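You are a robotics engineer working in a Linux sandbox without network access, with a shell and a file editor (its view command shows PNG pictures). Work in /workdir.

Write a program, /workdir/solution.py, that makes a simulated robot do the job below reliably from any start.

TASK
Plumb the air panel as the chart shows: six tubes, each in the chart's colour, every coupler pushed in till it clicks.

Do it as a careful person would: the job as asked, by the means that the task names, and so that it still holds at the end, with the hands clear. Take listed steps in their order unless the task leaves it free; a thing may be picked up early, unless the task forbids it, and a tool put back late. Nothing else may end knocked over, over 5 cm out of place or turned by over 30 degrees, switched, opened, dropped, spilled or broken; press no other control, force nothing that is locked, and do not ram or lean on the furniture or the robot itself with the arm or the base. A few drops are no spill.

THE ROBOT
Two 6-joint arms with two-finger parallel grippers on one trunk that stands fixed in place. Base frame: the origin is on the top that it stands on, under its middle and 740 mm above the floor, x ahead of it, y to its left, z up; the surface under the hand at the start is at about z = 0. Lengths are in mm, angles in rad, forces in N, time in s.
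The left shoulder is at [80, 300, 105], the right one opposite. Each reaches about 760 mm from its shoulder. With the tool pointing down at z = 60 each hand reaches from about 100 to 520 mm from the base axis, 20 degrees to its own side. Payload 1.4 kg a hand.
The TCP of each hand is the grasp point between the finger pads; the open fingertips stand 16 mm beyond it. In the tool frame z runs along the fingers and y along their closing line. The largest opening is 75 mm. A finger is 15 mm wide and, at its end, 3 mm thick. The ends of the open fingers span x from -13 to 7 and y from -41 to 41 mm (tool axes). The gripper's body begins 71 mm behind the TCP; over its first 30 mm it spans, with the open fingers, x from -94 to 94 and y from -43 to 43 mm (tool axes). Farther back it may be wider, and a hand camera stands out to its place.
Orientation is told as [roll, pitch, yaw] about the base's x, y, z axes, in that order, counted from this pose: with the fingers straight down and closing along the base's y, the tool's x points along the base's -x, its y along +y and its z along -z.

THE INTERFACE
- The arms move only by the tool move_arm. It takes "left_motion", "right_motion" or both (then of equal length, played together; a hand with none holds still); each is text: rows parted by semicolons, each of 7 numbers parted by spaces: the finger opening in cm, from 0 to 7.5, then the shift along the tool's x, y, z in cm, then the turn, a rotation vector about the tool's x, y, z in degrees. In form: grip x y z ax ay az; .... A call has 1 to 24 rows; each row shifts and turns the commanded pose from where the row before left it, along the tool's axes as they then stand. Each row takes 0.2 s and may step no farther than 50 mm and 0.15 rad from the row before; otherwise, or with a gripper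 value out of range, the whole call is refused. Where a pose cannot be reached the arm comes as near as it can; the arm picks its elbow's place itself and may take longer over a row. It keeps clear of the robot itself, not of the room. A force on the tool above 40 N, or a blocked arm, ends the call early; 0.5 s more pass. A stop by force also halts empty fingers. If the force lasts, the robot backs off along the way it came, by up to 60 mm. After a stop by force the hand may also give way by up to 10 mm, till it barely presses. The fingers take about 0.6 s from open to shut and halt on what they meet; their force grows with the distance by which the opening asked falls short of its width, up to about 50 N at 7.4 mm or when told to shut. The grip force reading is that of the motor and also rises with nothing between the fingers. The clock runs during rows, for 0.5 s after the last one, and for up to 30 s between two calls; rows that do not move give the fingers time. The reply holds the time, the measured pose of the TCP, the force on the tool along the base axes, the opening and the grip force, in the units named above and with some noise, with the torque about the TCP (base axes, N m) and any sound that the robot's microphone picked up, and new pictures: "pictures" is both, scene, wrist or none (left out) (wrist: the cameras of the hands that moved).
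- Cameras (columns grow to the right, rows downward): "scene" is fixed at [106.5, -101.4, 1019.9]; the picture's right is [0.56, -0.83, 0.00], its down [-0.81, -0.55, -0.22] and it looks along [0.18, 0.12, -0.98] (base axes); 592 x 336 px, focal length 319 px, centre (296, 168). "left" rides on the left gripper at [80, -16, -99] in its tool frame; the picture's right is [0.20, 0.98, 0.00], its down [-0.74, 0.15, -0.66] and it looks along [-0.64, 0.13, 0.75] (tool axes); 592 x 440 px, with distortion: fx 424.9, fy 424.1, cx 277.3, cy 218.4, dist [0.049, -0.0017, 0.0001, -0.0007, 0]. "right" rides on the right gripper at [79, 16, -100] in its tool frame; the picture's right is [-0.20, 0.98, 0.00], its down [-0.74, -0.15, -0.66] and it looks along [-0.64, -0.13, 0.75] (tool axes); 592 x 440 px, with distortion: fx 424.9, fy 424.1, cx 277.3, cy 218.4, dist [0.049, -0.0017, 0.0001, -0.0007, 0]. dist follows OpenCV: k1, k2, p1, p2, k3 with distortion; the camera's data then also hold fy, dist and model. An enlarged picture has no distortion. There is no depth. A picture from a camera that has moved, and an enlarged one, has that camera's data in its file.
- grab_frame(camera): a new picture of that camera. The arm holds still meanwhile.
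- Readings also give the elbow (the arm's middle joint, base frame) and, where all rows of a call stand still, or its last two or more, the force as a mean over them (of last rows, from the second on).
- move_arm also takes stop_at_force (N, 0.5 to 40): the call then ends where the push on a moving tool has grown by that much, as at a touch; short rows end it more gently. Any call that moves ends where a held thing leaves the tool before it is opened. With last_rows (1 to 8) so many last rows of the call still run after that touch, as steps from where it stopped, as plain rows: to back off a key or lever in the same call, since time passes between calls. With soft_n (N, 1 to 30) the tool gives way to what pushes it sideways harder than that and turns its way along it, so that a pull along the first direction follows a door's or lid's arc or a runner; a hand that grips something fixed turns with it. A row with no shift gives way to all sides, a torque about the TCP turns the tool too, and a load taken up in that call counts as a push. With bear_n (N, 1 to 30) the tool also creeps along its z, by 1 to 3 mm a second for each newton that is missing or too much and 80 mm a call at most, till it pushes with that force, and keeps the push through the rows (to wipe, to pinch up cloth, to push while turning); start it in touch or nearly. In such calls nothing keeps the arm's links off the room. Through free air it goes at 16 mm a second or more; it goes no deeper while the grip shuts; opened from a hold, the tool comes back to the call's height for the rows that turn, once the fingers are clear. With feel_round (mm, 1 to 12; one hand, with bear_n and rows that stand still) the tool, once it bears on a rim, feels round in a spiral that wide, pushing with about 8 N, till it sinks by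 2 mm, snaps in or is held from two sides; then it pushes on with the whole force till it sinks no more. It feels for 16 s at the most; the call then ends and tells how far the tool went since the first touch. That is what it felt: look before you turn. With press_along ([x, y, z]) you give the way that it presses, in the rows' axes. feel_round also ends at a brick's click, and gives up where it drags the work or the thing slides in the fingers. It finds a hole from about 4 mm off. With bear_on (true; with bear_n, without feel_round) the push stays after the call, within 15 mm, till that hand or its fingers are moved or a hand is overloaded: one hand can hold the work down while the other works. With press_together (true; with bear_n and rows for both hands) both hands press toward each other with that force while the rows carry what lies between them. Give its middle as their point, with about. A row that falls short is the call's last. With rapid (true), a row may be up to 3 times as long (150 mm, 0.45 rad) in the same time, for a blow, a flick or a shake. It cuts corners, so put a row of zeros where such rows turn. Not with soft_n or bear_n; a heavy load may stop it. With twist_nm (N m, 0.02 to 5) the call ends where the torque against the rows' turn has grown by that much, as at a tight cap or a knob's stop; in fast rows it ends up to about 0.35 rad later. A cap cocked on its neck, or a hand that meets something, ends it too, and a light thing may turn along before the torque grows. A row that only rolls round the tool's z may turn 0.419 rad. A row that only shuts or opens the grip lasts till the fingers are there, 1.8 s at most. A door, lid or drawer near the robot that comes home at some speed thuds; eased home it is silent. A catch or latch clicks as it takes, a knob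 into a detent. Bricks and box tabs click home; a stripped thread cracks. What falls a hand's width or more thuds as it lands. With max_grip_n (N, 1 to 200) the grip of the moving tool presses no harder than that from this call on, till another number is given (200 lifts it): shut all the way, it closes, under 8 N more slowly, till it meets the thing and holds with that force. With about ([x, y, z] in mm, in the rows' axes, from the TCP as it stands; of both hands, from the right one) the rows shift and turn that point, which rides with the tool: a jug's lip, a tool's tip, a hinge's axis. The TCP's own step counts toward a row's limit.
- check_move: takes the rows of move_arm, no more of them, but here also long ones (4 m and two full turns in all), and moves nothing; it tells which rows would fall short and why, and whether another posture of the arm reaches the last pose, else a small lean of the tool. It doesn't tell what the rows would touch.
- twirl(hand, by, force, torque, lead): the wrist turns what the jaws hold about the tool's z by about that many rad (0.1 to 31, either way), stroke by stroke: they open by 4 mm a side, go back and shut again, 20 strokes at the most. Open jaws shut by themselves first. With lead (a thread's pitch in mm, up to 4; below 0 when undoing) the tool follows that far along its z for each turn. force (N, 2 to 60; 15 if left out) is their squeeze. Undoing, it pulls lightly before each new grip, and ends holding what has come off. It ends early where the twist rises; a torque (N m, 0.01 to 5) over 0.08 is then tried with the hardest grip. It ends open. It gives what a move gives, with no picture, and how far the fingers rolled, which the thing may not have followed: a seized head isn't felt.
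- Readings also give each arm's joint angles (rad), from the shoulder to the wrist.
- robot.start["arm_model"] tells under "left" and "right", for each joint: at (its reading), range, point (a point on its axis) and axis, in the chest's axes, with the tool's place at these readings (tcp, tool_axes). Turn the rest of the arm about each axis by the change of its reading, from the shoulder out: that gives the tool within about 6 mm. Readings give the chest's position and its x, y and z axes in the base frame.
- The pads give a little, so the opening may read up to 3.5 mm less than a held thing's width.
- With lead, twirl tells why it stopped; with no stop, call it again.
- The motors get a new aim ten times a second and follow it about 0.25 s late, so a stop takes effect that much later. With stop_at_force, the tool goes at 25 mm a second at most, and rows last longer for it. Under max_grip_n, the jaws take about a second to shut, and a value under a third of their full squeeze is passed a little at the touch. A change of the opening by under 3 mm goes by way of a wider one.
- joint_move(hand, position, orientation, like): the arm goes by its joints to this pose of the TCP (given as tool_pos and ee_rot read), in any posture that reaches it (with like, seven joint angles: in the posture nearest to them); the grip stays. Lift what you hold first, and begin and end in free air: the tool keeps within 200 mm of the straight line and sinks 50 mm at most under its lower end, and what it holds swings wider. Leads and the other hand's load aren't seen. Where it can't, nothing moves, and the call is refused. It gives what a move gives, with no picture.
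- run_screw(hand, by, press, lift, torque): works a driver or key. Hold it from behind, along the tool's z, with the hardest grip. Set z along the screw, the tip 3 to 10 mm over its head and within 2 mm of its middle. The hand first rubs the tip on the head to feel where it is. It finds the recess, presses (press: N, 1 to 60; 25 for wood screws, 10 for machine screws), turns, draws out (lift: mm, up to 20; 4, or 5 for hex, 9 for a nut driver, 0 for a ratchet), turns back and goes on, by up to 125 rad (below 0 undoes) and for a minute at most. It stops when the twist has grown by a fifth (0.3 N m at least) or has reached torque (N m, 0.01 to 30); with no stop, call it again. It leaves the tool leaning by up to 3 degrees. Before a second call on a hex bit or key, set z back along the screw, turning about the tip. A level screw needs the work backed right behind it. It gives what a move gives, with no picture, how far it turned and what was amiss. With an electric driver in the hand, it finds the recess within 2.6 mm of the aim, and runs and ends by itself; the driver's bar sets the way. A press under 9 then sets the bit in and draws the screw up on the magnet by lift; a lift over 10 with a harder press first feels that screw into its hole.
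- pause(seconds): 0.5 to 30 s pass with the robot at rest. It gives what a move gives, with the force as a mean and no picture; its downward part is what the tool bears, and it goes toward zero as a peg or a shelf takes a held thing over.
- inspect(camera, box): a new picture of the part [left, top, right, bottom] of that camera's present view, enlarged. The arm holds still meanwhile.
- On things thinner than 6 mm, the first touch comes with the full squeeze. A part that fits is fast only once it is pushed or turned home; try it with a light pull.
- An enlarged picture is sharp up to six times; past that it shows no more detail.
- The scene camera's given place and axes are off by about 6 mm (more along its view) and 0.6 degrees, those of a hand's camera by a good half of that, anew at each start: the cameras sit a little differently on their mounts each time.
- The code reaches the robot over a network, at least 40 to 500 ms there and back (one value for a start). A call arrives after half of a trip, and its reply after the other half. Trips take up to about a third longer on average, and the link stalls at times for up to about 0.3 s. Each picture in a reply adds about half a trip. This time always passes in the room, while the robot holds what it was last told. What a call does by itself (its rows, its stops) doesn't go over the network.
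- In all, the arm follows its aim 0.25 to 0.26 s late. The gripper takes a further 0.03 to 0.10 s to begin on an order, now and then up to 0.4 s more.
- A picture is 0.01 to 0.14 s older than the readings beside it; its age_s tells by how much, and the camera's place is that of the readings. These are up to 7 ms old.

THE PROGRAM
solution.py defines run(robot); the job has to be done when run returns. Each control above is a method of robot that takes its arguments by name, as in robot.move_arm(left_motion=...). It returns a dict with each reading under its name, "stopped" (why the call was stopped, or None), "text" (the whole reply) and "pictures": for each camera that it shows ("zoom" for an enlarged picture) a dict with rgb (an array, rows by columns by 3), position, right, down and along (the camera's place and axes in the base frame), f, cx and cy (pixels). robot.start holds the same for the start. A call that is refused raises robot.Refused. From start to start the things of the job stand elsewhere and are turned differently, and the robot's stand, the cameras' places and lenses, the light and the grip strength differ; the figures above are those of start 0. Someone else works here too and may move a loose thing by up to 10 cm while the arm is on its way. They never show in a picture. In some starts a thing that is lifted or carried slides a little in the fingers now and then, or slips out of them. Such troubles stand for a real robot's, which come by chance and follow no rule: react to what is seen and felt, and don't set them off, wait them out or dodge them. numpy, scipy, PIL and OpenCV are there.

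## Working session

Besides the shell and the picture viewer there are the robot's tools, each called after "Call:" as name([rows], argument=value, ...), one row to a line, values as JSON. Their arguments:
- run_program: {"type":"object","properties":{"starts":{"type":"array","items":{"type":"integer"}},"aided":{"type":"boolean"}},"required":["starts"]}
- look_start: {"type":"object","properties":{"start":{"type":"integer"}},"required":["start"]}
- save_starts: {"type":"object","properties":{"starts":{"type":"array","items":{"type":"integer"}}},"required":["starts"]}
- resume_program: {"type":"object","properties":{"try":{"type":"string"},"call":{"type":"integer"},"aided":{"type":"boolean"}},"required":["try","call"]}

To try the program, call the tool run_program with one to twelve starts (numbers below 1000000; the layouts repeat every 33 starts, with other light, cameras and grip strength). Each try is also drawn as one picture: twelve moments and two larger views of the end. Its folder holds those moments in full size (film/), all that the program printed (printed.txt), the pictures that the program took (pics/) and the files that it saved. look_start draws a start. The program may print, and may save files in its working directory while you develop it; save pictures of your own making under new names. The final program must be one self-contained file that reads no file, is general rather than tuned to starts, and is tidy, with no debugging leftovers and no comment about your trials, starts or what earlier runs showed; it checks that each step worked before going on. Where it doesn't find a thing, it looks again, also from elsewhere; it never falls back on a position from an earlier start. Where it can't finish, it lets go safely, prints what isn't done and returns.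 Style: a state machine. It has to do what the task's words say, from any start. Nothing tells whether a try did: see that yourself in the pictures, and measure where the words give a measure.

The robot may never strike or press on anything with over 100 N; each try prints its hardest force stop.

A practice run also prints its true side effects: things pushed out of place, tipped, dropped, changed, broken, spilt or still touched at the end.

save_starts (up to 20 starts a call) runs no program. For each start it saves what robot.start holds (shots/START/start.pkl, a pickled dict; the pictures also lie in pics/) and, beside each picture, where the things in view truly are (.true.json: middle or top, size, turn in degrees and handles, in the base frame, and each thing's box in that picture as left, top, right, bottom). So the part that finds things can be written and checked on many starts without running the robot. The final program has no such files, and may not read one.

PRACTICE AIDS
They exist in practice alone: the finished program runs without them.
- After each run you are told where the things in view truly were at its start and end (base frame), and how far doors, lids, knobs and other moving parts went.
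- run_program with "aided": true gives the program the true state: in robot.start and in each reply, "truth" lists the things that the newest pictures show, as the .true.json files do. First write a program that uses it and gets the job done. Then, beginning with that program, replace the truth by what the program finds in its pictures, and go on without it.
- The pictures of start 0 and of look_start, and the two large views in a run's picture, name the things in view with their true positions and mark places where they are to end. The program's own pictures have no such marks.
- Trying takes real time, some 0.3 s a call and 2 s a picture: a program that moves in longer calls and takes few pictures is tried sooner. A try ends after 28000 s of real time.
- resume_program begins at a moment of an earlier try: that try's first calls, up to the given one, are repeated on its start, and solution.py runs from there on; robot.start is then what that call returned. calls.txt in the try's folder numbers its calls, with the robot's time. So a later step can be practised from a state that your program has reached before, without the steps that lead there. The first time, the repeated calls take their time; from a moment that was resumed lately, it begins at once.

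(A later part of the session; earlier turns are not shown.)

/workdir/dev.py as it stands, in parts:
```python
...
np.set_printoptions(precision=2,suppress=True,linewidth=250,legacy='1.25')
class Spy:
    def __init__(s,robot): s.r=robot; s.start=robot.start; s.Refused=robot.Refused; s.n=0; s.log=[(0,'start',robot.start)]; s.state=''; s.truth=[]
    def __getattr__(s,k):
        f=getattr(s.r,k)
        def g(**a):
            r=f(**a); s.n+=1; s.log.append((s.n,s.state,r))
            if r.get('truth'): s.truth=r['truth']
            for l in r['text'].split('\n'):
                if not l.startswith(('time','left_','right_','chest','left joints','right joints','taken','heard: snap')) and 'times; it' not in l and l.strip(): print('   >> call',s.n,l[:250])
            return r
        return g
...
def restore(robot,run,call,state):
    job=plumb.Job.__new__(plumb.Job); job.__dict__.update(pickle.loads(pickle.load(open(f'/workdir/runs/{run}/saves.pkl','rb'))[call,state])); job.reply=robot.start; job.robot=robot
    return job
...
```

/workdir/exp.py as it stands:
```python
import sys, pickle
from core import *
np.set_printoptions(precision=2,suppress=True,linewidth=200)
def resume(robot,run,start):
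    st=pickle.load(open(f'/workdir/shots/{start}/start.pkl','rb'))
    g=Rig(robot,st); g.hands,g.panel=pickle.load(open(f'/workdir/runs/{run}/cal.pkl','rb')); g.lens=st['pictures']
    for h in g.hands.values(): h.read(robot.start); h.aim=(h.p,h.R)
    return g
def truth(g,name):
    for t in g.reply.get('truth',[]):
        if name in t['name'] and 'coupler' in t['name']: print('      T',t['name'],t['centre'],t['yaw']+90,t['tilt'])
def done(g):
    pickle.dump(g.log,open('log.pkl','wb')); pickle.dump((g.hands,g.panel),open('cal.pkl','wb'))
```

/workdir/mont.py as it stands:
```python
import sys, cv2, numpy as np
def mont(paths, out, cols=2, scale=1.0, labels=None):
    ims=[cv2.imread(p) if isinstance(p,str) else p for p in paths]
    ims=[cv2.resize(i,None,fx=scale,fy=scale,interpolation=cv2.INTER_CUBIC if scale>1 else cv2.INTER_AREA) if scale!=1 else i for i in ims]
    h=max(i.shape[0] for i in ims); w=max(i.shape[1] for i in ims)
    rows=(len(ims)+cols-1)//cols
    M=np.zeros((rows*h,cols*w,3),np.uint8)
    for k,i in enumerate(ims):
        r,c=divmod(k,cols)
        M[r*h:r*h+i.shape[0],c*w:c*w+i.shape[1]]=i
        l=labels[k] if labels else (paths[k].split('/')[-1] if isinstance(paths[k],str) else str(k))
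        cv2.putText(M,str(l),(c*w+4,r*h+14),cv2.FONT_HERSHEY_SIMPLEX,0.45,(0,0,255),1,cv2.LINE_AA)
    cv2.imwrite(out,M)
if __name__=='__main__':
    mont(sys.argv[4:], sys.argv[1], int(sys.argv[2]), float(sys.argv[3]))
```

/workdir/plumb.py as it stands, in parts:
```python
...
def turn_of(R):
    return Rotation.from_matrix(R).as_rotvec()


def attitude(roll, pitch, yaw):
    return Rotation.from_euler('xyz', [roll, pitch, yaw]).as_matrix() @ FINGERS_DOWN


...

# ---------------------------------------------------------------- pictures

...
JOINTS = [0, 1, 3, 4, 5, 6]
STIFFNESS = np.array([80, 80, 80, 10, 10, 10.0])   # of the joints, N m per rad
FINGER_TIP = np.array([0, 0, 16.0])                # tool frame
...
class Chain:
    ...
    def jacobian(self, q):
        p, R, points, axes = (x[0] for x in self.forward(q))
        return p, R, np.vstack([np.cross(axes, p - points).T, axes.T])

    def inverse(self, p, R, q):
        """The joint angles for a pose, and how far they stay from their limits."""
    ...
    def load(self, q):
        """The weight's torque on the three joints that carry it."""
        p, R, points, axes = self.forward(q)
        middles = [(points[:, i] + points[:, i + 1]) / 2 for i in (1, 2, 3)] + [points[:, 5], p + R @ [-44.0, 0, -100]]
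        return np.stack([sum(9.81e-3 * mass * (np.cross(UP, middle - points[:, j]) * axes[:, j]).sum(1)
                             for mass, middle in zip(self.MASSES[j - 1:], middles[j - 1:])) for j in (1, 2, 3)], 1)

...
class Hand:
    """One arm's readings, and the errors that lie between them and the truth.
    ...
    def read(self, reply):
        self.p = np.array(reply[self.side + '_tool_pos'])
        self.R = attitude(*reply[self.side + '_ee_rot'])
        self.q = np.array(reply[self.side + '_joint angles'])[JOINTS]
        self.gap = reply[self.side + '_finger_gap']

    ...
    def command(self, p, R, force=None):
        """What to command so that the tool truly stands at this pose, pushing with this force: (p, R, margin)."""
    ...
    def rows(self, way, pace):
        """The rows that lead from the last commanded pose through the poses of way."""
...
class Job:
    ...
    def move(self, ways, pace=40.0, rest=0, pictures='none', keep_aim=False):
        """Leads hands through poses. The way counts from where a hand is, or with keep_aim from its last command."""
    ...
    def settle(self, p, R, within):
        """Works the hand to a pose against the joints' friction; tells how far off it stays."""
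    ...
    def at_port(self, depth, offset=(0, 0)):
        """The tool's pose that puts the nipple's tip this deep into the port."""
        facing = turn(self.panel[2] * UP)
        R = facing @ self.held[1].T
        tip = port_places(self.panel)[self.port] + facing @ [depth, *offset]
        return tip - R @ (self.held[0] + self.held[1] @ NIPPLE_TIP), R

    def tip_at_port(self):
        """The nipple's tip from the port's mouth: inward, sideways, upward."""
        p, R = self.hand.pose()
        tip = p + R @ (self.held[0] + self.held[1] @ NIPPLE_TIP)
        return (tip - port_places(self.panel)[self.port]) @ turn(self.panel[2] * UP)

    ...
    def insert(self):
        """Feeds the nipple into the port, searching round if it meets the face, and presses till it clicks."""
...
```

```bash
cd /workdir && ls -l --time-style=full-iso runs/014_start2/printed.txt runs/015_start2/printed.txt plumb.py; du -sh runs/015_start2; cat > t2.py <<'E'
from exp import *
st=pickle.load(open('shots/2/start.pkl','rb')); h=Hand(st,'left')
for run,idx in (('011_start2',range(47,61)),):
    L=pickle.load(open(f'runs/{run}/log.pkl','rb'))
    for i in idx:
        tag,r=L[i]
        if 'aim' not in r: continue
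        h.read(r); p,R=r['aim']['left']
        q0,_=h.chain.inverse(h.p,h.R,h.q); q1,_=h.chain.inverse(p,R,h.q)
        J=h.chain.jacobian(h.q)[2]; F=np.array(r.get('left_mean force',r['left_wrist_force'])); T=np.array(r['left_torque'])
        tau=-(J[:3].T@F/1000+J[3:].T@T)
        print(tag,'F',F,'T',T,'dq',(q1-q0)*100,'tau',tau,'K',np.round(tau/(q1-q0)))
print(J)
E
python3 t2.py
```

```text
-rw-r--r-- 1 agent agent  40803 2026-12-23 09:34:00.363414167 +0000 plumb.py
-rw-r--r-- 1 agent agent   1860 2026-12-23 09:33:23.332456110 +0000 runs/014_start2/printed.txt
-rw-r--r-- 1 agent agent 247922 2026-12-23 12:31:08.499977149 +0000 runs/015_start2/printed.txt
656M	runs/015_start2
near F [-3.2  0.2  2.7] T [ 0.06 -0.14 -0.02] dq [ 0.44 -1.06  1.55 -0.95  0.17 -0.44] tau [-0.74  1.04  0.09 -0.43  0.12  0.06] K [-167.  -98.    6.   45.   69.  -13.]
near F [ 0.9 -1.7  0.7] T [ 0.01 -0.02 -0.02] dq [-0.04 -0.19  0.3   0.05  0.14 -0.16] tau [-0.4   0.39  0.73  0.46  0.12 -0.05] K [ 885. -210.  241.  897.   86.   34.]
push0 F [-1.76  1.13 -0.93] T [ 0.02 -0.01  0.02] dq [-0.28  0.2  -0.14 -0.69 -0.04  0.5 ] tau [-0.01 -0.5  -0.89 -0.55  0.    0.04] K [   5. -249.  617.   79.  -12.    9.]
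push1 F [-3.82  1.04 -2.11] T [ 0.02  0.05 -0.01] dq [-0.58 -0.39  0.71 -4.16  0.7   0.29] tau [-0.58 -1.12 -1.74 -1.03  0.28  0.07] K [ 100.  292. -245.   25.   40.   24.]
push2 F [-4.82  0.84 -2.87] T [-0.01  0.05  0.02] dq [-0.21  0.1  -0.19 -5.55  3.1   0.6 ] tau [-0.87 -1.46 -2.14 -1.22  0.42  0.02] K [  412. -1404.  1117.    22.    13.     4.]
push3 F [-7.54  1.3  -3.37] T [-0.02  0.09  0.04] dq [-0.69  0.03 -0.24 -8.26  4.15  0.51] tau [-1.35 -1.83 -3.02 -1.86  0.64  0.03] K [  194. -5396.  1242.    22.    15.     5.]
push4 F [-8.12 -0.91 -0.77] T [-0.01  0.05  0.02] dq [ -0.85   0.15  -0.44 -10.93   5.64   0.  ] tau [-2.31 -0.68 -1.98 -1.52  0.94 -0.05] K [  270.  -458.   449.    14.    17. -2854.]
push6 F [-10.27   0.23  -3.13] T [0.01 0.18 0.  ] dq [ -1.11   0.27  -1.31 -14.18   8.25   0.23] tau [-2.45 -1.9  -3.48 -2.33  1.07  0.03] K [ 221. -708.  266.   16.   13.   15.]
push8 F [-11.11  -0.12  -4.81] T [-0.06  0.17 -0.01] dq [ -1.23  -0.52  -0.93 -17.45   9.91   0.12] tau [-2.79 -2.61 -4.08 -2.49  1.26  0.01] K [227. 498. 440.  14.  13.   4.]
push10 F [-15.85   1.05  -7.61] T [-0.08  0.17 -0.04] dq [ -1.39  -0.99  -0.71 -21.83  12.52   0.27] tau [-3.55 -4.01 -6.19 -3.71  1.59  0.09] K [256. 404. 870.  17.  13.  34.]
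push12 F [-18.09  -0.2  -10.02] T [-0.04  0.2  -0.05] dq [ -1.72  -1.14  -1.02 -25.71  14.66   0.25] tau [-4.57 -5.14 -7.27 -4.15  1.99  0.07] K [265. 449. 714.  16.  14.  28.]
push15 F [-24.08  -0.51 -11.57] T [-0.04  0.27 -0.04] dq [ -2.03  -1.09  -2.08 -31.08  18.22   0.15] tau [-6.13 -6.1  -9.16 -5.45  2.61  0.07] K [302. 559. 442.  18.  14.  46.]
push18 F [-24.97  -1.5  -16.02] T [-0.09  0.36 -0.1 ] dq [ -2.5   -1.36  -2.17 -37.49  21.74  -0.2 ] tau [ -6.78  -8.04 -10.59  -5.79   2.96   0.08] K [272. 590. 489.  15.  14. -39.]
[[-245.15  -40.19 -231.32 -197.11   92.48    2.56]
 [-373.47   27.61  158.91  135.41  140.43  -43.84]
 [  -0.   -426.64 -300.35  -51.52    8.81    2.13]
 [   0.      0.57    0.57    0.57    0.77   -0.4 ]
 [   0.      0.82    0.82    0.82   -0.53    0.02]
 [  -1.      0.     -0.      0.      0.35    0.92]]
```

```bash
cd /workdir && rm -rf runs/015_start2/pics && du -sh runs/015_start2 && df -h . | tail -1 && python3 - <<'E'
s=open('dev.py').read()
s=s.replace("r=f(**a); s.n+=1;","if s.log[-1][2].get('time',0)>LIMIT[0]: raise SystemExit('time cap')\n            r=f(**a); s.n+=1;")
s=s.replace("class Spy:","LIMIT=[450]\nclass Spy:")
s=s.replace("'taken','heard: snap')","'taken','heard: snap','stops so far')")
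open('dev.py','w').write(s)
s=open('plumb.py').read()
s=s.replace("np.array([80, 80, 80, 10, 10, 10.0])","np.array([170, 200, 200, 12.5, 12.5, 12.5])")
open('plumb.py','w').write(s)
E
cat > solution.py <<'E'
import sys; sys.path.insert(0,'/workdir')
import dev,pickle
from plumb import *
def run(robot):
    j=dev.restore(robot,'015_start2',14,'insert'); h=j.hand; rec=[]
    def push(d,F,o=(0,0)):
        heard=j.move({h:[(*j.at_port(d,o),np.array(F,float))]},pace=10,rest=2,keep_aim=True)
        r=j.reply; rec.append((h.aim,h.p,h.R,h.q,r['left_mean force'],r['left_torque']))
        print(d,F,j.tip_at_port().round(1),r['left_mean force'],r['left_torque'],heard,r['stopped'] or '','t',r['time'])
        return heard
    j.settle(*j.at_port(-7),1.3)
    push(0,(0,0,0)); push(7,(3,0,0))
    for F in (5,7,9,11,13,15):
        if 'snap' in push(10,(F,0,0)): break
    for F in ((15,0,0),(8,0,0),(4,0,6),(4,0,-6),(4,6,0),(4,-6,0),(0,0,0)): push(12,F)
    for F in (3,5,7,9,11,13,16,20):
        if 'pop' in push(12,(-F,0,0)): break
    pickle.dump(rec,open('rec.pkl','wb'))
E
```

```text
553M	runs/015_start2
/dev/vda        252G  2.7G   79G   4% /
```

Call:
resume_program(try="015_start2", call=14)

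```text
start 2: the program ran to its end; ended at 59 s after 23 calls; force stops 0; side effects: ap yellow2 tube a is still touched; picture: runs/016_start2/film.png
truly, at the start (base frame, mm): black air tube middle [255.0, 311.0, 4.0]; black coupler middle [347.0, 370.0, 7.0], turned -74.0 degrees; black coupler middle [364.0, 309.0, 7.0], turned -74.0 degrees; blue air tube middle [271.0, 186.0, 4.0]; blue coupler middle [368.0, 237.0, 7.0], turned -79.0 degrees; blue coupler middle [380.0, 174.0, 7.0], turned -79.0 degrees; yellow air tube middle [273.0, 47.0, 4.0]; yellow coupler middle [381.0, 61.0, 7.0], turned -100.0 degrees; yellow coupler middle [371.0, -2.0, 7.0], turned -100.0 degrees; blue air tube middle [247.0, -77.0, 4.0]; blue coupler middle [354.0, -60.0, 7.0], turned -98.0 degrees; blue coupler middle [345.0, -124.0, 7.0], turned -98.0 degrees; yellow air tube middle [214.0, -217.0, 4.0]; yellow coupler middle [310.0, -166.0, 7.0], turned -79.0 degrees; yellow coupler middle [322.0, -229.0, 7.0], turned -79.0 degrees; black air tube middle [286.0, -393.0, 4.0]
truly, at the end (base frame, mm): black air tube middle [255.0, 311.0, 4.0]; blue air tube middle [271.0, 186.0, 4.0]; blue coupler middle [368.0, 237.0, 7.0], turned -79.0 degrees; blue coupler middle [380.0, 174.0, 7.0], turned -79.0 degrees; yellow air tube middle [284.0, 110.0, 13.0]; yellow coupler middle [380.0, 182.0, 25.0], turned -91.0 degrees; yellow coupler middle [373.0, -1.0, 7.0], turned -132.0 degrees; blue air tube middle [247.0, -77.0, 4.0]; blue coupler middle [354.0, -60.0, 7.0], turned -98.0 degrees; blue coupler middle [345.0, -124.0, 7.0], turned -98.0 degrees; yellow air tube middle [214.0, -217.0, 4.0]; yellow coupler middle [310.0, -166.0, 7.0], turned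 -79.0 degrees; yellow coupler middle [322.0, -229.0, 7.0], turned -79.0 degrees; black air tube middle [286.0, -393.0, 4.0]; black coupler middle [358.0, -311.0, 7.0], turned -58.0 degrees; black coupler middle [392.0, -365.0, 7.0], turned -58.0 degrees
0 (0, 0, 0) [-0.5  0.3  0.8] [-1.49, 0.18, -0.73] [-0.02, 0.01, 0.03]   t 33.1
7 (3, 0, 0) [ 7.2 -0.2  1.1] [-3.78, 0.62, -3.81] [-0.08, 0.08, 0.01]   t 34.7
10 (5, 0, 0) [ 9.5 -0.2  1. ] [-5.27, -0.2, -0.1] [-0.03, 0.05, -0.02]   t 36.1
10 (7, 0, 0) [10.4 -0.   1.7] [-6.16, 0.09, -2.78] [-0.02, 0.17, 0.0]   t 37.4
10 (9, 0, 0) [11.8  0.   1.9] [-9.18, -0.73, -3.43] [0.0, 0.13, 0.02]   t 38.8
10 (11, 0, 0) [14.7 -0.3  2.3] [-9.78, 0.1, -6.52] [0.02, 0.32, -0.02]   t 40.1
10 (13, 0, 0) [16.9 -0.3  3.4] [-11.56, 0.58, -9.25] [-0.04, 0.24, -0.03] snap  t 41.5
12 (15, 0, 0) [17.6  0.1  3. ] [-15.49, -0.37, -7.05] [0.02, 0.17, -0.01]   t 42.9
12 (8, 0, 0) [15.8 -0.2  2. ] [-6.0, -0.31, -5.46] [-0.01, 0.11, -0.05]   t 44.6
12 (4, 0, 6) [15.4 -0.6  2.7] [-1.91, -0.25, -12.9] [-0.05, 0.28, -0.02]   t 45.8
12 (4, 0, -6) [13.9  0.2 -0.2] [-3.53, -0.5, 5.25] [-0.04, -0.09, 0.01]   t 47.4
12 (4, 6, 0) [14.8  2.2  0.9] [-3.95, -5.9, -3.23] [-0.02, 0.01, -0.15]   t 48.9
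12 (4, -6, 0) [13.6 -5.   1.4] [-4.59, 6.25, -3.51] [0.0, 0.08, 0.11]   t 50.9
12 (0, 0, 0) [13.2 -1.6  0.7] [0.87, -0.21, -3.88] [-0.05, 0.06, -0.02]   t 52.6
12 (-3, 0, 0) [12.1 -1.6  0.1] [4.74, -1.32, -0.35] [-0.01, -0.03, -0.01]   t 54.0
12 (-5, 0, 0) [10.2 -1.7 -0.7] [5.38, -1.12, -0.83] [0.02, -0.06, -0.01]   t 55.2
12 (-7, 0, 0) [ 7.8 -2.  -1.4] [6.02, -0.18, -1.09] [-0.01, -0.11, -0.01]   t 56.3
12 (-9, 0, 0) [ 5.3 -1.7 -1.6] [6.86, -0.17, 2.47] [0.0, -0.23, -0.06]   t 57.5
12 (-11, 0, 0) [-42.3   9.9 -18.9] [0.48, 0.03, 0.09] [-0.01, -0.04, 0.02] pop  t 58.6
```

```bash
cd /workdir && ls -l --time-style=full-iso runs/013_start*/film.png runs/013_start*/pics/000_left.png runs/016_start2/ | cut -c30-; ps aux --sort=-%cpu | head -5; grep -v "stops so far" runs/015_start2/printed.txt | grep -E "^\[|hover|grip|T \[|held|plugged|out of reach|meet" | grep -vE "choose|scan|insert|release|grasp|carry" | cut -c1-150 | head -130
```

```text
622 1970-01-01 00:00:00.000000000 +0000 runs/013_start0/film.png
141 1970-01-01 00:00:00.000000000 +0000 runs/013_start0/pics/000_left.png
352 1970-01-01 00:00:00.000000000 +0000 runs/013_start22/film.png
444 1970-01-01 00:00:00.000000000 +0000 runs/013_start22/pics/000_left.png
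175 1970-01-01 00:00:00.000000000 +0000 runs/013_start29/film.png
497 1970-01-01 00:00:00.000000000 +0000 runs/013_start29/pics/000_left.png
212 1970-01-01 00:00:00.000000000 +0000 runs/013_start32/film.png
280 1970-01-01 00:00:00.000000000 +0000 runs/013_start32/pics/000_left.png
549 1970-01-01 00:00:00.000000000 +0000 runs/013_start4/film.png
579 1970-01-01 00:00:00.000000000 +0000 runs/013_start4/pics/000_left.png
423 1970-01-01 00:00:00.000000000 +0000 runs/013_start7/film.png
111 1970-01-01 00:00:00.000000000 +0000 runs/013_start7/pics/000_left.png



689 1970-01-01 00:00:00.000000000 +0000 calls.txt
096 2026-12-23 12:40:21.815952300 +0000 film
062 1970-01-01 00:00:00.000000000 +0000 film.png
096 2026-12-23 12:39:01.540993761 +0000 pics
546 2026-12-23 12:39:59.275953313 +0000 printed.txt
881 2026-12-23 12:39:59.278096623 +0000 rec.pkl
870 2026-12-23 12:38:28.382787221 +0000 solution.py
USER       PID %CPU %MEM    VSZ   RSS TTY      STAT START   TIME COMMAND
root         1  0.3  0.3  65140 13048 ?        S<Ll 07:22   0:57 /process_api --firecracker-init --addr 0.0.0.0:2024 --max-ws-buffer-size 32768 --block-local-connections --log-vsock-port 5002 --control-vsock-port 5001 --listen-vsock-port 2024 --tcp-readiness-only --auth-required
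root      2843  0.2  0.0      0     0 ?        I    12:31   0:01 [kdamond.0]
root      2839  0.0  0.0      0     0 ?        I    11:10   0:00 [kworker/1:1-virtio_vsock]
[0 t=0] survey 
[7 t=12] approach SIDE B
   hover [387.9  59.2] -9.8 0.93 0.01
   T [381.0, 61.0, 7.0] -10.0 90
   grip [0.8 0.1 0.6] 12.8
   held [-5.9 -0.  15.8] [ 0.71  0.35 -0.95 -0.07] {'seen': 0.43, 'body': 0.85, 'covered': 0.01, 'nipple': 0.73, 'stub': 0.93, 'halo': 0.19}
   T [396.0, 172.0, 43.0] 0.0 90
[77 t=191] let_go 
[86 t=209] approach END A
   hover [ 351.4 -122.6] -9.4 0.87 0.0
   T [345.0, -124.0, 7.0] -8.0 90
   grip [-1.6 -0.2 -0.6] 12.8
   held [-8.5  0.  15.8] [ 1.05 -0.52 -1.53 -0.04] {'seen': 0.39, 'body': 0.84, 'covered': 0.02, 'nipple': 0.28, 'stub': 0.9, 'halo': 0.18}
   T [399.0, -192.0, 43.0] 0.0 90
[155 t=378] let_go 
[164 t=395] approach 2A
   hover [342.2 -79.8] 29.3 1.01 0.01
   T [334.0, -82.0, 7.0] 30.0 90
   grip [ 0.2  1.  -0.4] 12.8
   held [-6.5 -0.  14.9] [ 0.68 -0.5  -1.58 -0.04] {'seen': 0.4, 'body': 0.77, 'covered': 0.04, 'nipple': 0.14, 'stub': 0.89, 'halo': 0.17}
   T [396.0, -32.0, 40.0] 0.0 89
plugged 2A
[192 t=453] approach END A
   hover [ 353.5 -218.9] -37.9 0.76 0.79
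   hover [ 353.8 -220.3] -36.8 0.85 0.88
   T [348.0, -217.0, 8.0] -38.0 83
   grip [5.7 1.8 3. ] 12.8
   held [-2.3 -0.  16.6] [ 0.6  -0.35 -0.18  0.06] {'seen': 0.5, 'body': 0.69, 'covered': 0.06, 'nipple': 0.16, 'stub': 0.93, 'halo': 0.17}
   T [389.0, -190.0, 39.0] -1.0 81
[260 t=603] let_go 
[269 t=620] approach P
   hover [371.6 309.9] 16.7 0.84 0.0
   T [364.0, 309.0, 7.0] 16.0 90
   grip [-0.9 -0.7  0.5] 12.8
   held [-7.6  0.  16.5] [ 0.48  0.37 -0.72 -0.02] {'seen': 0.4, 'body': 0.83, 'covered': 0.0, 'nipple': 0.27, 'stub': 0.87, 'halo': 0.17}
   T [398.0, 93.0, 41.0] 0.0 90
[338 t=766] let_go 
[347 t=784] approach OUT
   hover [351.5 304.6] 48.9 0.83 0.0
   T [345.0, 305.0, 7.0] 48.0 90
   grip [ 0.2 -0.   0.5] 12.8
   held [-6.6  0.  16. ] [ 1.09  0.45 -1.06 -0.15] {'seen': 0.44, 'body': 0.85, 'covered': 0.0, 'nipple': 0.73, 'stub': 0.9, 'halo': 0.15}
   T [398.0, 299.0, 42.0] 0.0 90
[409 t=959] let_go 
[416 t=973] approach X
   hover [ 361.3 -311.9] 31.7 0.85 0.0
   T [343.0, 146.0, 8.0] -40.0 84
   grip [-0.8  1.3 -1.3] 12.8
   held [-7.5 -0.  14.5] [ 1.05 -0.41 -1.05  0.  ] {'seen': 0.4, 'body': 0.87, 'covered': 0.0, 'nipple': 0.22, 'stub': 0.86, 'halo': 0.18}
   T [343.0, 146.0, 8.0] -40.0 84
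[488 t=1123] let_go 
[495 t=1138] approach IN
   hover [ 381.8 -308.2] -37.9 1.01 0.0
   T [343.0, 146.0, 8.0] -40.0 84
   grip [-0.3 -1.2  0.9] 12.8
   held [-6.1  0.  16.2] [ 0.85 -0.25 -0.45 -0.11] {'seen': 0.42, 'body': 0.81, 'covered': 0.0, 'nipple': 0.13, 'stub': 0.89, 'halo': 0.15}
   T [343.0, 146.0, 8.0] -40.0 84
[563 t=1310] let_go 
[570 t=1325] approach X
   hover [ 353.2 -179.5] 29.7 0.71 0.0
   T [343.0, 146.0, 8.0] -40.0 84
   grip [-1.  -0.5  1.9] 13.0
   held [-7.  -0.  17.8] [ 2.31 -0.81 -1.91  0.11] {'seen': 0.42, 'body': 0.68, 'covered': 0.0, 'nipple': 0.39, 'stub': 0.61, 'halo': 0.25}
   T [343.0, 146.0, 8.0] -40.0 84
[643 t=1477] let_go 
[650 t=1494] approach IN
   hover [ 360.4 -304.9] -45.4 0.85 0.0
   T [343.0, 146.0, 8.0] -40.0 84
   grip [ 0.4 -0.1 -0.6] 12.8
   held [-6.8 -0.  14.9] [ 1.06 -0.37 -1.12 -0.14] {'seen': 0.41, 'body': 0.86, 'covered': 0.0, 'nipple': 0.56, 'stub': 0.89, 'halo': 0.16}
   T [343.0, 146.0, 8.0] -40.0 84
plugged IN
[665 t=1524] approach X
   hover [ 371.9 -116.9] 56.6 0.85 0.09
   hover [ 371.3 -115.8] 47.3 0.68 0.0
   T [343.0, 146.0, 8.0] -40.0 84
   grip [-0.9  1.3 -0.9] 13.0
   held [-7.1 -0.  14.6] [ 0.46 -0.52 -1.84  0.13] {'seen': 0.38, 'body': 0.72, 'covered': 0.0, 'nipple': 0.5, 'stub': 0.7, 'halo': 0.25}
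   T [343.0, 146.0, 8.0] -40.0 84
[736 t=1679] let_go 
[743 t=1693] approach OUT
   hover [358.9 301. ] 2.4 0.8 0.0
   T [353.0, 302.0, 7.0] 2.0 90
   grip [-1.2 -0.5  0.7] 12.8
   held [-7.8  0.  16.7] [ 0.91  0.59 -1.35 -0.1 ] {'seen': 0.43, 'body': 0.86, 'covered': 0.0, 'nipple': 0.7, 'stub': 0.87, 'halo': 0.15}
   T [401.0, 300.0, 41.0] 0.0 90
[798 t=1829] let_go 
[805 t=1843] approach X
   hover [ 364.1 -107.6] 47.8 0.84 0.01
   T [340.0, 146.0, 8.0] -20.0 87
   grip [-1.1  1.  -0.9] 13.0
   held [-7.3 -0.  14.8] [ 0.45 -0.58 -2.31  0.1 ] {'seen': 0.39, 'body': 0.8, 'covered': 0.0, 'nipple': 0.46, 'stub': 0.7, 'halo': 0.25}
   T [340.0, 146.0, 8.0] -20.0 87
[873 t=1993] let_go 
[880 t=2006] approach 2B
   hover [ 312.2 -165.3] -172.8 0.28 0.39
   >> call 882 right hand out of reach, approached as far as the arm can: row 18 (row 18: joint 6 at its end (1 is at the shoulder); short by 1.0 mm a
   hover [ 313.9 -160.3] 7.7 0.74 0.6
   hover [ 311.3 -164. ] -172.6 0.28 0.38
   >> call 884 right hand out of reach, approached as far as the arm can: row 18 (row 18: joint 6 at its end (1 is at the shoulder); short by 1.0 mm a
   >> call 885 right hand out of reach, approached as far as the arm can: row 1 (row 1: joint 6 at its end (1 is at the shoulder); short by 2.0 mm and
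   hover [ 313.9 -159.9] 7.4 0.7 0.2
   T [312.0, -164.0, 7.0] 9.0 90
[889 t=2034] approach END A
   hover [ 335.6 -214.3] -41.6 0.84 0.46
   T [331.0, -210.0, 8.0] -41.0 83
   grip [ 0.7 -0.9  3.5] 12.8
   held [-4.2  0.  18.3] [ 0.55 -0.35 -0.03  0.02] {'seen': 0.45, 'body': 0.8, 'covered': 0.03, 'nipple': 0.15, 'stub': 0.92, 'halo': 0.16}
   T [395.0, -189.0, 38.0] -1.0 85
[957 t=2202] let_go 
[964 t=2215] approach X
   hover [275.3 -92.6] 83.0 0.97 0.0
   T [340.0, 146.0, 8.0] -20.0 87
   grip [-2.4  0.2  1.2] 13.0
   held [-6.5 -0.  16.6] [ 0.98 -0.69 -3.42  0.07] {'seen': 0.39, 'body': 0.78, 'covered': 0.0, 'nipple': 0.35, 'stub': 0.81, 'halo': 0.21}
   T [340.0, 146.0, 8.0] -20.0 87
[1034 t=2366] let_go 
[1041 t=2380] approach END A
   hover [ 357.2 -209.7] -16.6 0.73 0.01
   T [349.0, -206.0, 9.0] -23.0 79
   grip [ 0.4 -0.4  0.6] 13.6
   held [-6.2  0.  15.9] [ 1.49 -0.18  1.08 -0.02] {'seen': 0.42, 'body': 0.55, 'covered': 0.06, 'nipple': 0.16, 'stub': 0.89, 'halo': 0.18}
   T [391.0, -189.0, 42.0] -2.0 80
[1107 t=2537] let_go 
[1114 t=2552] approach END B
   hover [ 323.3 -235.7] 6.8 0.9 0.0
   T [320.0, -236.0, 7.0] 7.0 90
   grip [-1.4 -1.   0.3] 12.8
   held [-8.1  0.  16.6] [ 0.79 -0.64 -2.42 -0.06] {'seen': 0.35, 'body': 0.86, 'covered': 0.02, 'nipple': 0.79, 'stub': 0.91, 'halo': 0.24}
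   T [400.0, -237.0, 38.0] 0.0 89
```

```bash
cd /workdir && ls runs/015_start2/held_* | wc -l; python3 mont.py v/a.png 5 1 $(ls runs/015_start2/held_* | sort -t_ -k3 -n | head -15)
```

```text
41
```

View /workdir/v/a.png

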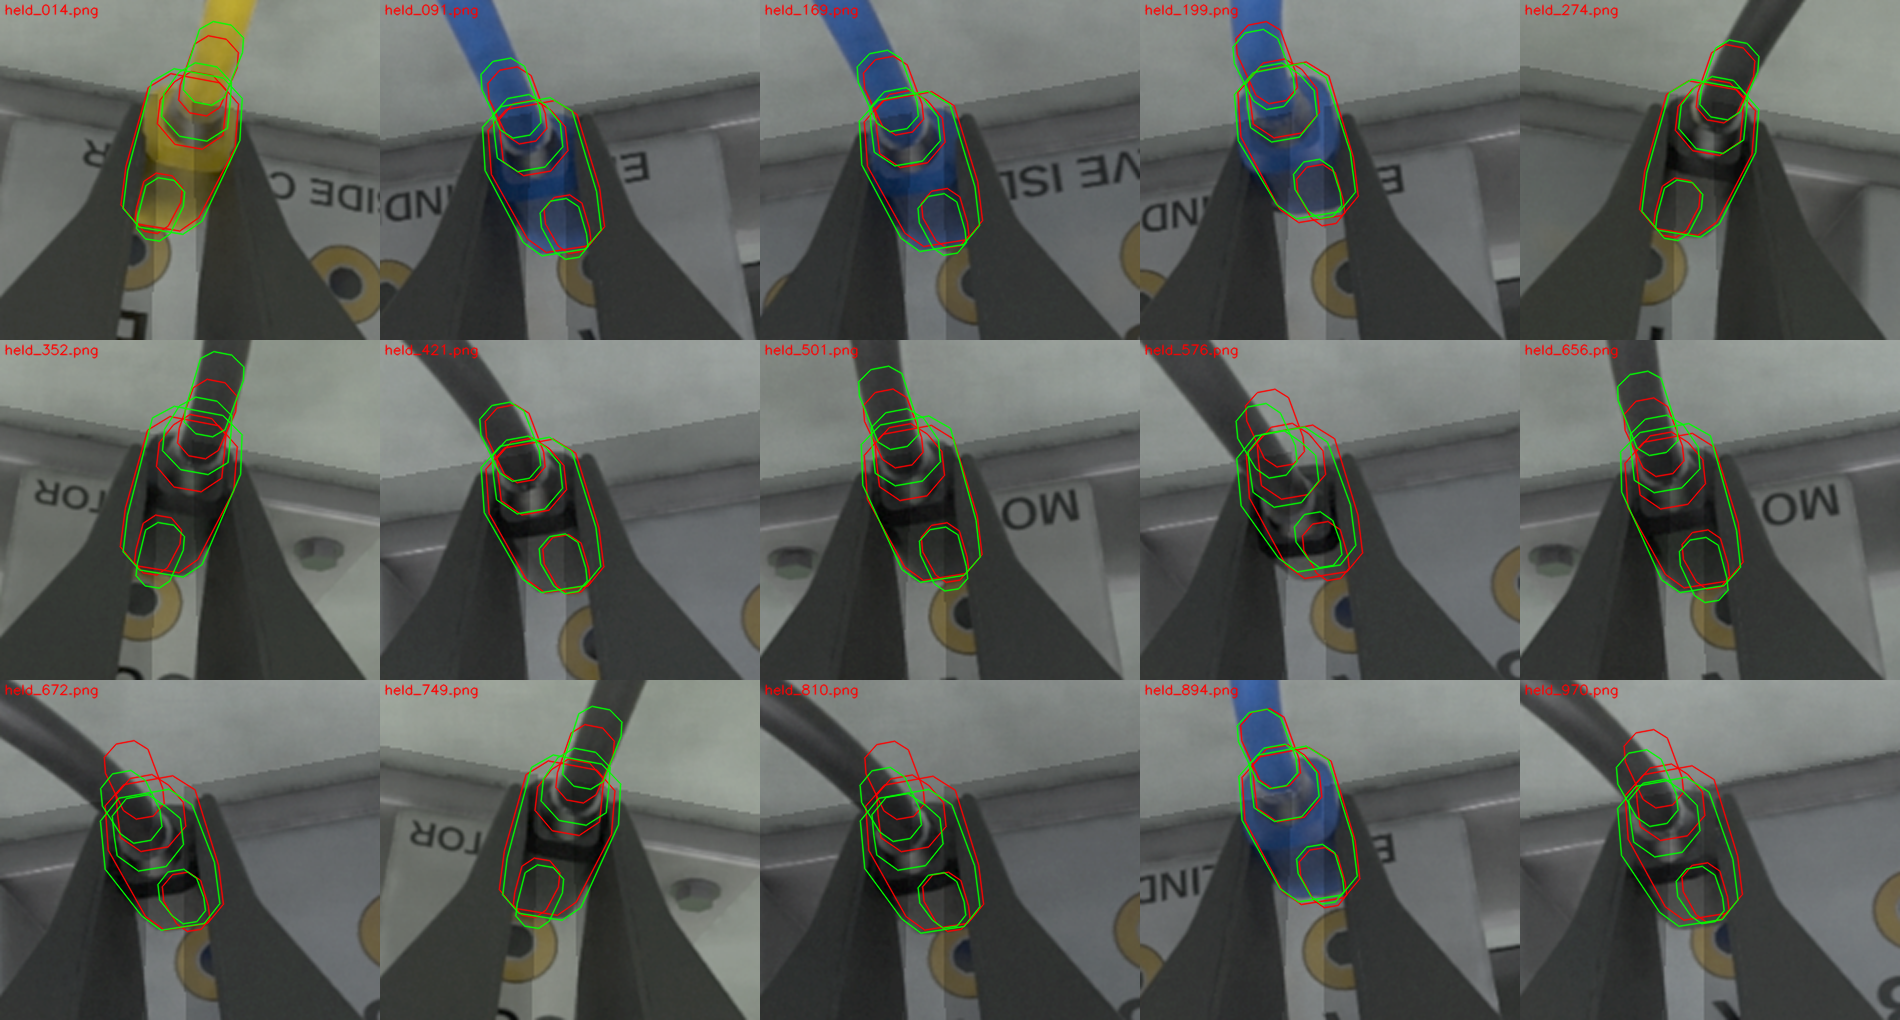

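```bash
cd /workdir && cat > solution.py <<'E'
import sys; sys.path.insert(0,'/workdir')
from plumb import *
def run(robot):
    h=Hand(robot.start,'left'); first=True
    for x,y,pitch,yaw in [(380,300,-.47,0),(270,300,-.47,0),(255,300,-.47,0),(240,300,-.47,0),(220,300,-.47,0),(255,335,-.47,.5),(255,335,-.47,-.45),(220,300,0,0),(190,300,0,0),(160,300,0,0),(160,100,-.47,0),(200,0,-.47,0),(350,350,-.47,1.6),(350,350,-.47,2.0),(350,350,-.47,-1.8),(350,0,-.47,1.0),(350,0,-.47,1.4),(350,0,-.47,-2),(380,-100,-.47,.6),(380,-100,-.47,1.0)]:
        R=attitude(0,pitch,yaw); h.aim=(h.p,h.R); rows=[]
        for z in (88,18):
            p0,R0=h.aim; p=np.array([x,y,z],float); rows.append(np.r_[2.4,R0.T@(p-p0)/10,np.degrees(turn_of(R0.T@R))]); h.aim=(p,R)
        r=robot.check_move(left_motion='; '.join(' '.join('%.3f'%v for v in row) for row in rows))
        if first: print(r.keys()); first=False
        print(x,y,pitch,yaw,'margin %.2f'%h.command(p,R)[2],[k[:30] for k in r if k not in('text','pictures','stopped')],r['text'][:260].replace('\n',' | '))
E
```

```text
(no output)
```

Call:
resume_program(try="014_start2", call=0)

```text
refused: call: 1 to 14 in that try
```

Call:
run_program(starts=[2], aided=true)

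```text
start 2: the program ran to its end; ended at 1 s after 20 calls; force stops 0; side effects: none; picture: runs/017_start2/film.png
truly, at the start (base frame, mm): black air tube middle [255.0, 311.0, 4.0]; black coupler middle [347.0, 370.0, 7.0], turned -74.0 degrees; black coupler middle [364.0, 309.0, 7.0], turned -74.0 degrees; blue air tube middle [271.0, 186.0, 4.0]; blue coupler middle [368.0, 237.0, 7.0], turned -79.0 degrees; blue coupler middle [380.0, 174.0, 7.0], turned -79.0 degrees; yellow air tube middle [273.0, 47.0, 4.0]; yellow coupler middle [381.0, 61.0, 7.0], turned -100.0 degrees; yellow coupler middle [371.0, -2.0, 7.0], turned -100.0 degrees; blue air tube middle [247.0, -77.0, 4.0]; blue coupler middle [354.0, -60.0, 7.0], turned -98.0 degrees; blue coupler middle [345.0, -124.0, 7.0], turned -98.0 degrees; yellow air tube middle [214.0, -217.0, 4.0]; yellow coupler middle [310.0, -166.0, 7.0], turned -79.0 degrees; yellow coupler middle [322.0, -229.0, 7.0], turned -79.0 degrees; black air tube middle [286.0, -393.0, 4.0]
truly, at the end (base frame, mm): black air tube middle [255.0, 311.0, 4.0]; black coupler middle [347.0, 370.0, 7.0], turned -74.0 degrees; black coupler middle [364.0, 309.0, 7.0], turned -74.0 degrees; blue air tube middle [271.0, 186.0, 4.0]; blue coupler middle [368.0, 237.0, 7.0], turned -79.0 degrees; blue coupler middle [380.0, 174.0, 7.0], turned -79.0 degrees; yellow air tube middle [273.0, 47.0, 4.0]; yellow coupler middle [381.0, 61.0, 7.0], turned -100.0 degrees; yellow coupler middle [371.0, -2.0, 7.0], turned -100.0 degrees; blue air tube middle [247.0, -77.0, 4.0]; blue coupler middle [354.0, -60.0, 7.0], turned -98.0 degrees; blue coupler middle [345.0, -124.0, 7.0], turned -98.0 degrees; yellow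 air tube middle [214.0, -217.0, 4.0]; yellow coupler middle [310.0, -166.0, 7.0], turned -79.0 degrees; yellow coupler middle [322.0, -229.0, 7.0], turned -79.0 degrees; black air tube middle [286.0, -393.0, 4.0]
 fall short', 'truth'] left hand would fall short: row 2 (row 2: the arm would meet the robot's body; short by 9.0 mm and 0.0 rad; no clear posture reaches the last pose from here; it does with the tool turned by [-0.192, 0.192, 0.0] rad about the base axes)
190 300 0 0 margin 0.54 ['left hand would fall short', 'truth'] left hand would fall short: row 2 (row 2: the arm would meet the robot's body; short by 58.0 mm and 0.0 rad; no clear posture reaches the last pose from here; it does with the tool turned by [0.192, 0.192, 0.0] rad about the base axes)
160 300 0 0 margin 0.46 ['left hand would fall short', 'truth'] left hand would fall short: row 1, 2 (row 1: the arm would meet the robot's body; short by 12.0 mm and 0.0 rad; no clear posture reaches the last pose from here; it does with the tool turned by [0.367, 0.367, 0.0] rad about the base axes)
160 100 -0.47 0 margin 0.62 ['every row is in reach', 'truth'] every row is in reach
200 0 -0.47 0 margin 0.79 ['every row is in reach', 'truth'] every row is in reach
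350 350 -0.47 1.6 margin 0.51 ['every row is in reach', 'truth'] every row is in reach
350 350 -0.47 2.0 margin 0.08 ['every row is in reach', 'truth'] every row is in reach
350 350 -0.47 -1.8 margin -0.07 ['left hand would fall short', 'truth'] left hand would fall short: row 1, 2 (row 1: joint 6 at its end (1 is at the shoulder); short by 3.0 mm and 0.052 rad; no clear posture reaches the last pose from here; it does with the tool turned by [0.209, 0.122, -0.087] rad about the base axes)
350 0 -0.47 1.0 margin 0.14 ['every row is in reach', 'truth'] every row is in reach
350 0 -0.47 1.4 margin -0.27 ['left hand would fall short', 'truth'] left hand would fall short: row 1, 2 (row 1: joint 4 at its end (1 is at the shoulder); short by 56.0 mm and 0.262 rad; no clear posture reaches the last pose from here)
350 0 -0.47 -2 margin 0.64 ['every row is in reach', 'truth'] every row is in reach
380 -100 -0.47 0.6 margin -0.02 ['left hand would fall short', 'truth'] left hand would fall short: row 1, 2 (row 1: joint 4 at its end (1 is at the shoulder); short by 45.0 mm and 0.087 rad; another posture of the arm reaches the last pose)
380 -100 -0.47 1.0 margin -1.00 ['left hand would fall short', 'truth'] left hand would fall short: row 1, 2 (row 1: joint 4 at its end (1 is at the shoulder); short by 101.0 mm and 0.279 rad; no clear posture reaches the last pose from here; it does with the tool turned by [-0.122, -0.192, -0.122] rad about the base axes)
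```

```bash
cd /workdir && cut -c1-210 runs/017_start2/printed.txt | head -9; python3 - <<'E'
import json,glob
for s in range(33):
    T={}
    for f in glob.glob(f'shots/{s}/pics/*.true.json'):
        for t in json.load(open(f))['things']:
            if 'coupler' not in t['name'] and 'tube' not in t['name']: T[t['name'],tuple(t.get('centre',t.get('top',[]))) ]=t
    if s in (0,2,7,15,27,32): print(s,[(k,t.get('size')) for k,t in T.items()])
E
```

```text
dict_keys(['stopped', 'text', 'every row is in reach', 'truth', 'pictures'])
380 300 -0.47 0 margin 0.79 ['every row is in reach', 'truth'] every row is in reach
270 300 -0.47 0 margin 0.43 ['every row is in reach', 'truth'] every row is in reach
255 300 -0.47 0 margin 0.39 ['left hand would fall short', 'truth'] left hand would fall short: row 2 (row 2: the arm would meet the robot's body; short by 67.0 mm and 0.0 rad; no clear posture reaches the last
240 300 -0.47 0 margin 0.35 ['left hand would fall short', 'truth'] left hand would fall short: row 1, 2 (row 1: the arm would meet the robot's body; short by 8.0 mm and 0.017 rad; no clear posture reaches the 
220 300 -0.47 0 margin 0.31 ['left hand would fall short', 'truth'] left hand would fall short: row 1, 2 (row 1: the arm would meet the robot's body; short by 21.0 mm and 0.052 rad; no clear posture reaches the
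255 335 -0.47 0.5 margin 0.41 ['every row is in reach', 'truth'] every row is in reach
255 335 -0.47 -0.45 margin 0.45 ['every row is in reach', 'truth'] every row is in reach
220 300 0 0 margin 0.64 ['left hand would fall short', 'truth'] left hand would fall short: row 2 (row 2: the arm would meet the robot's body; short by 9.0 mm and 0.0 rad; no clear posture reaches the last pose
0 []
2 []
7 []
15 []
27 []
32 []
```

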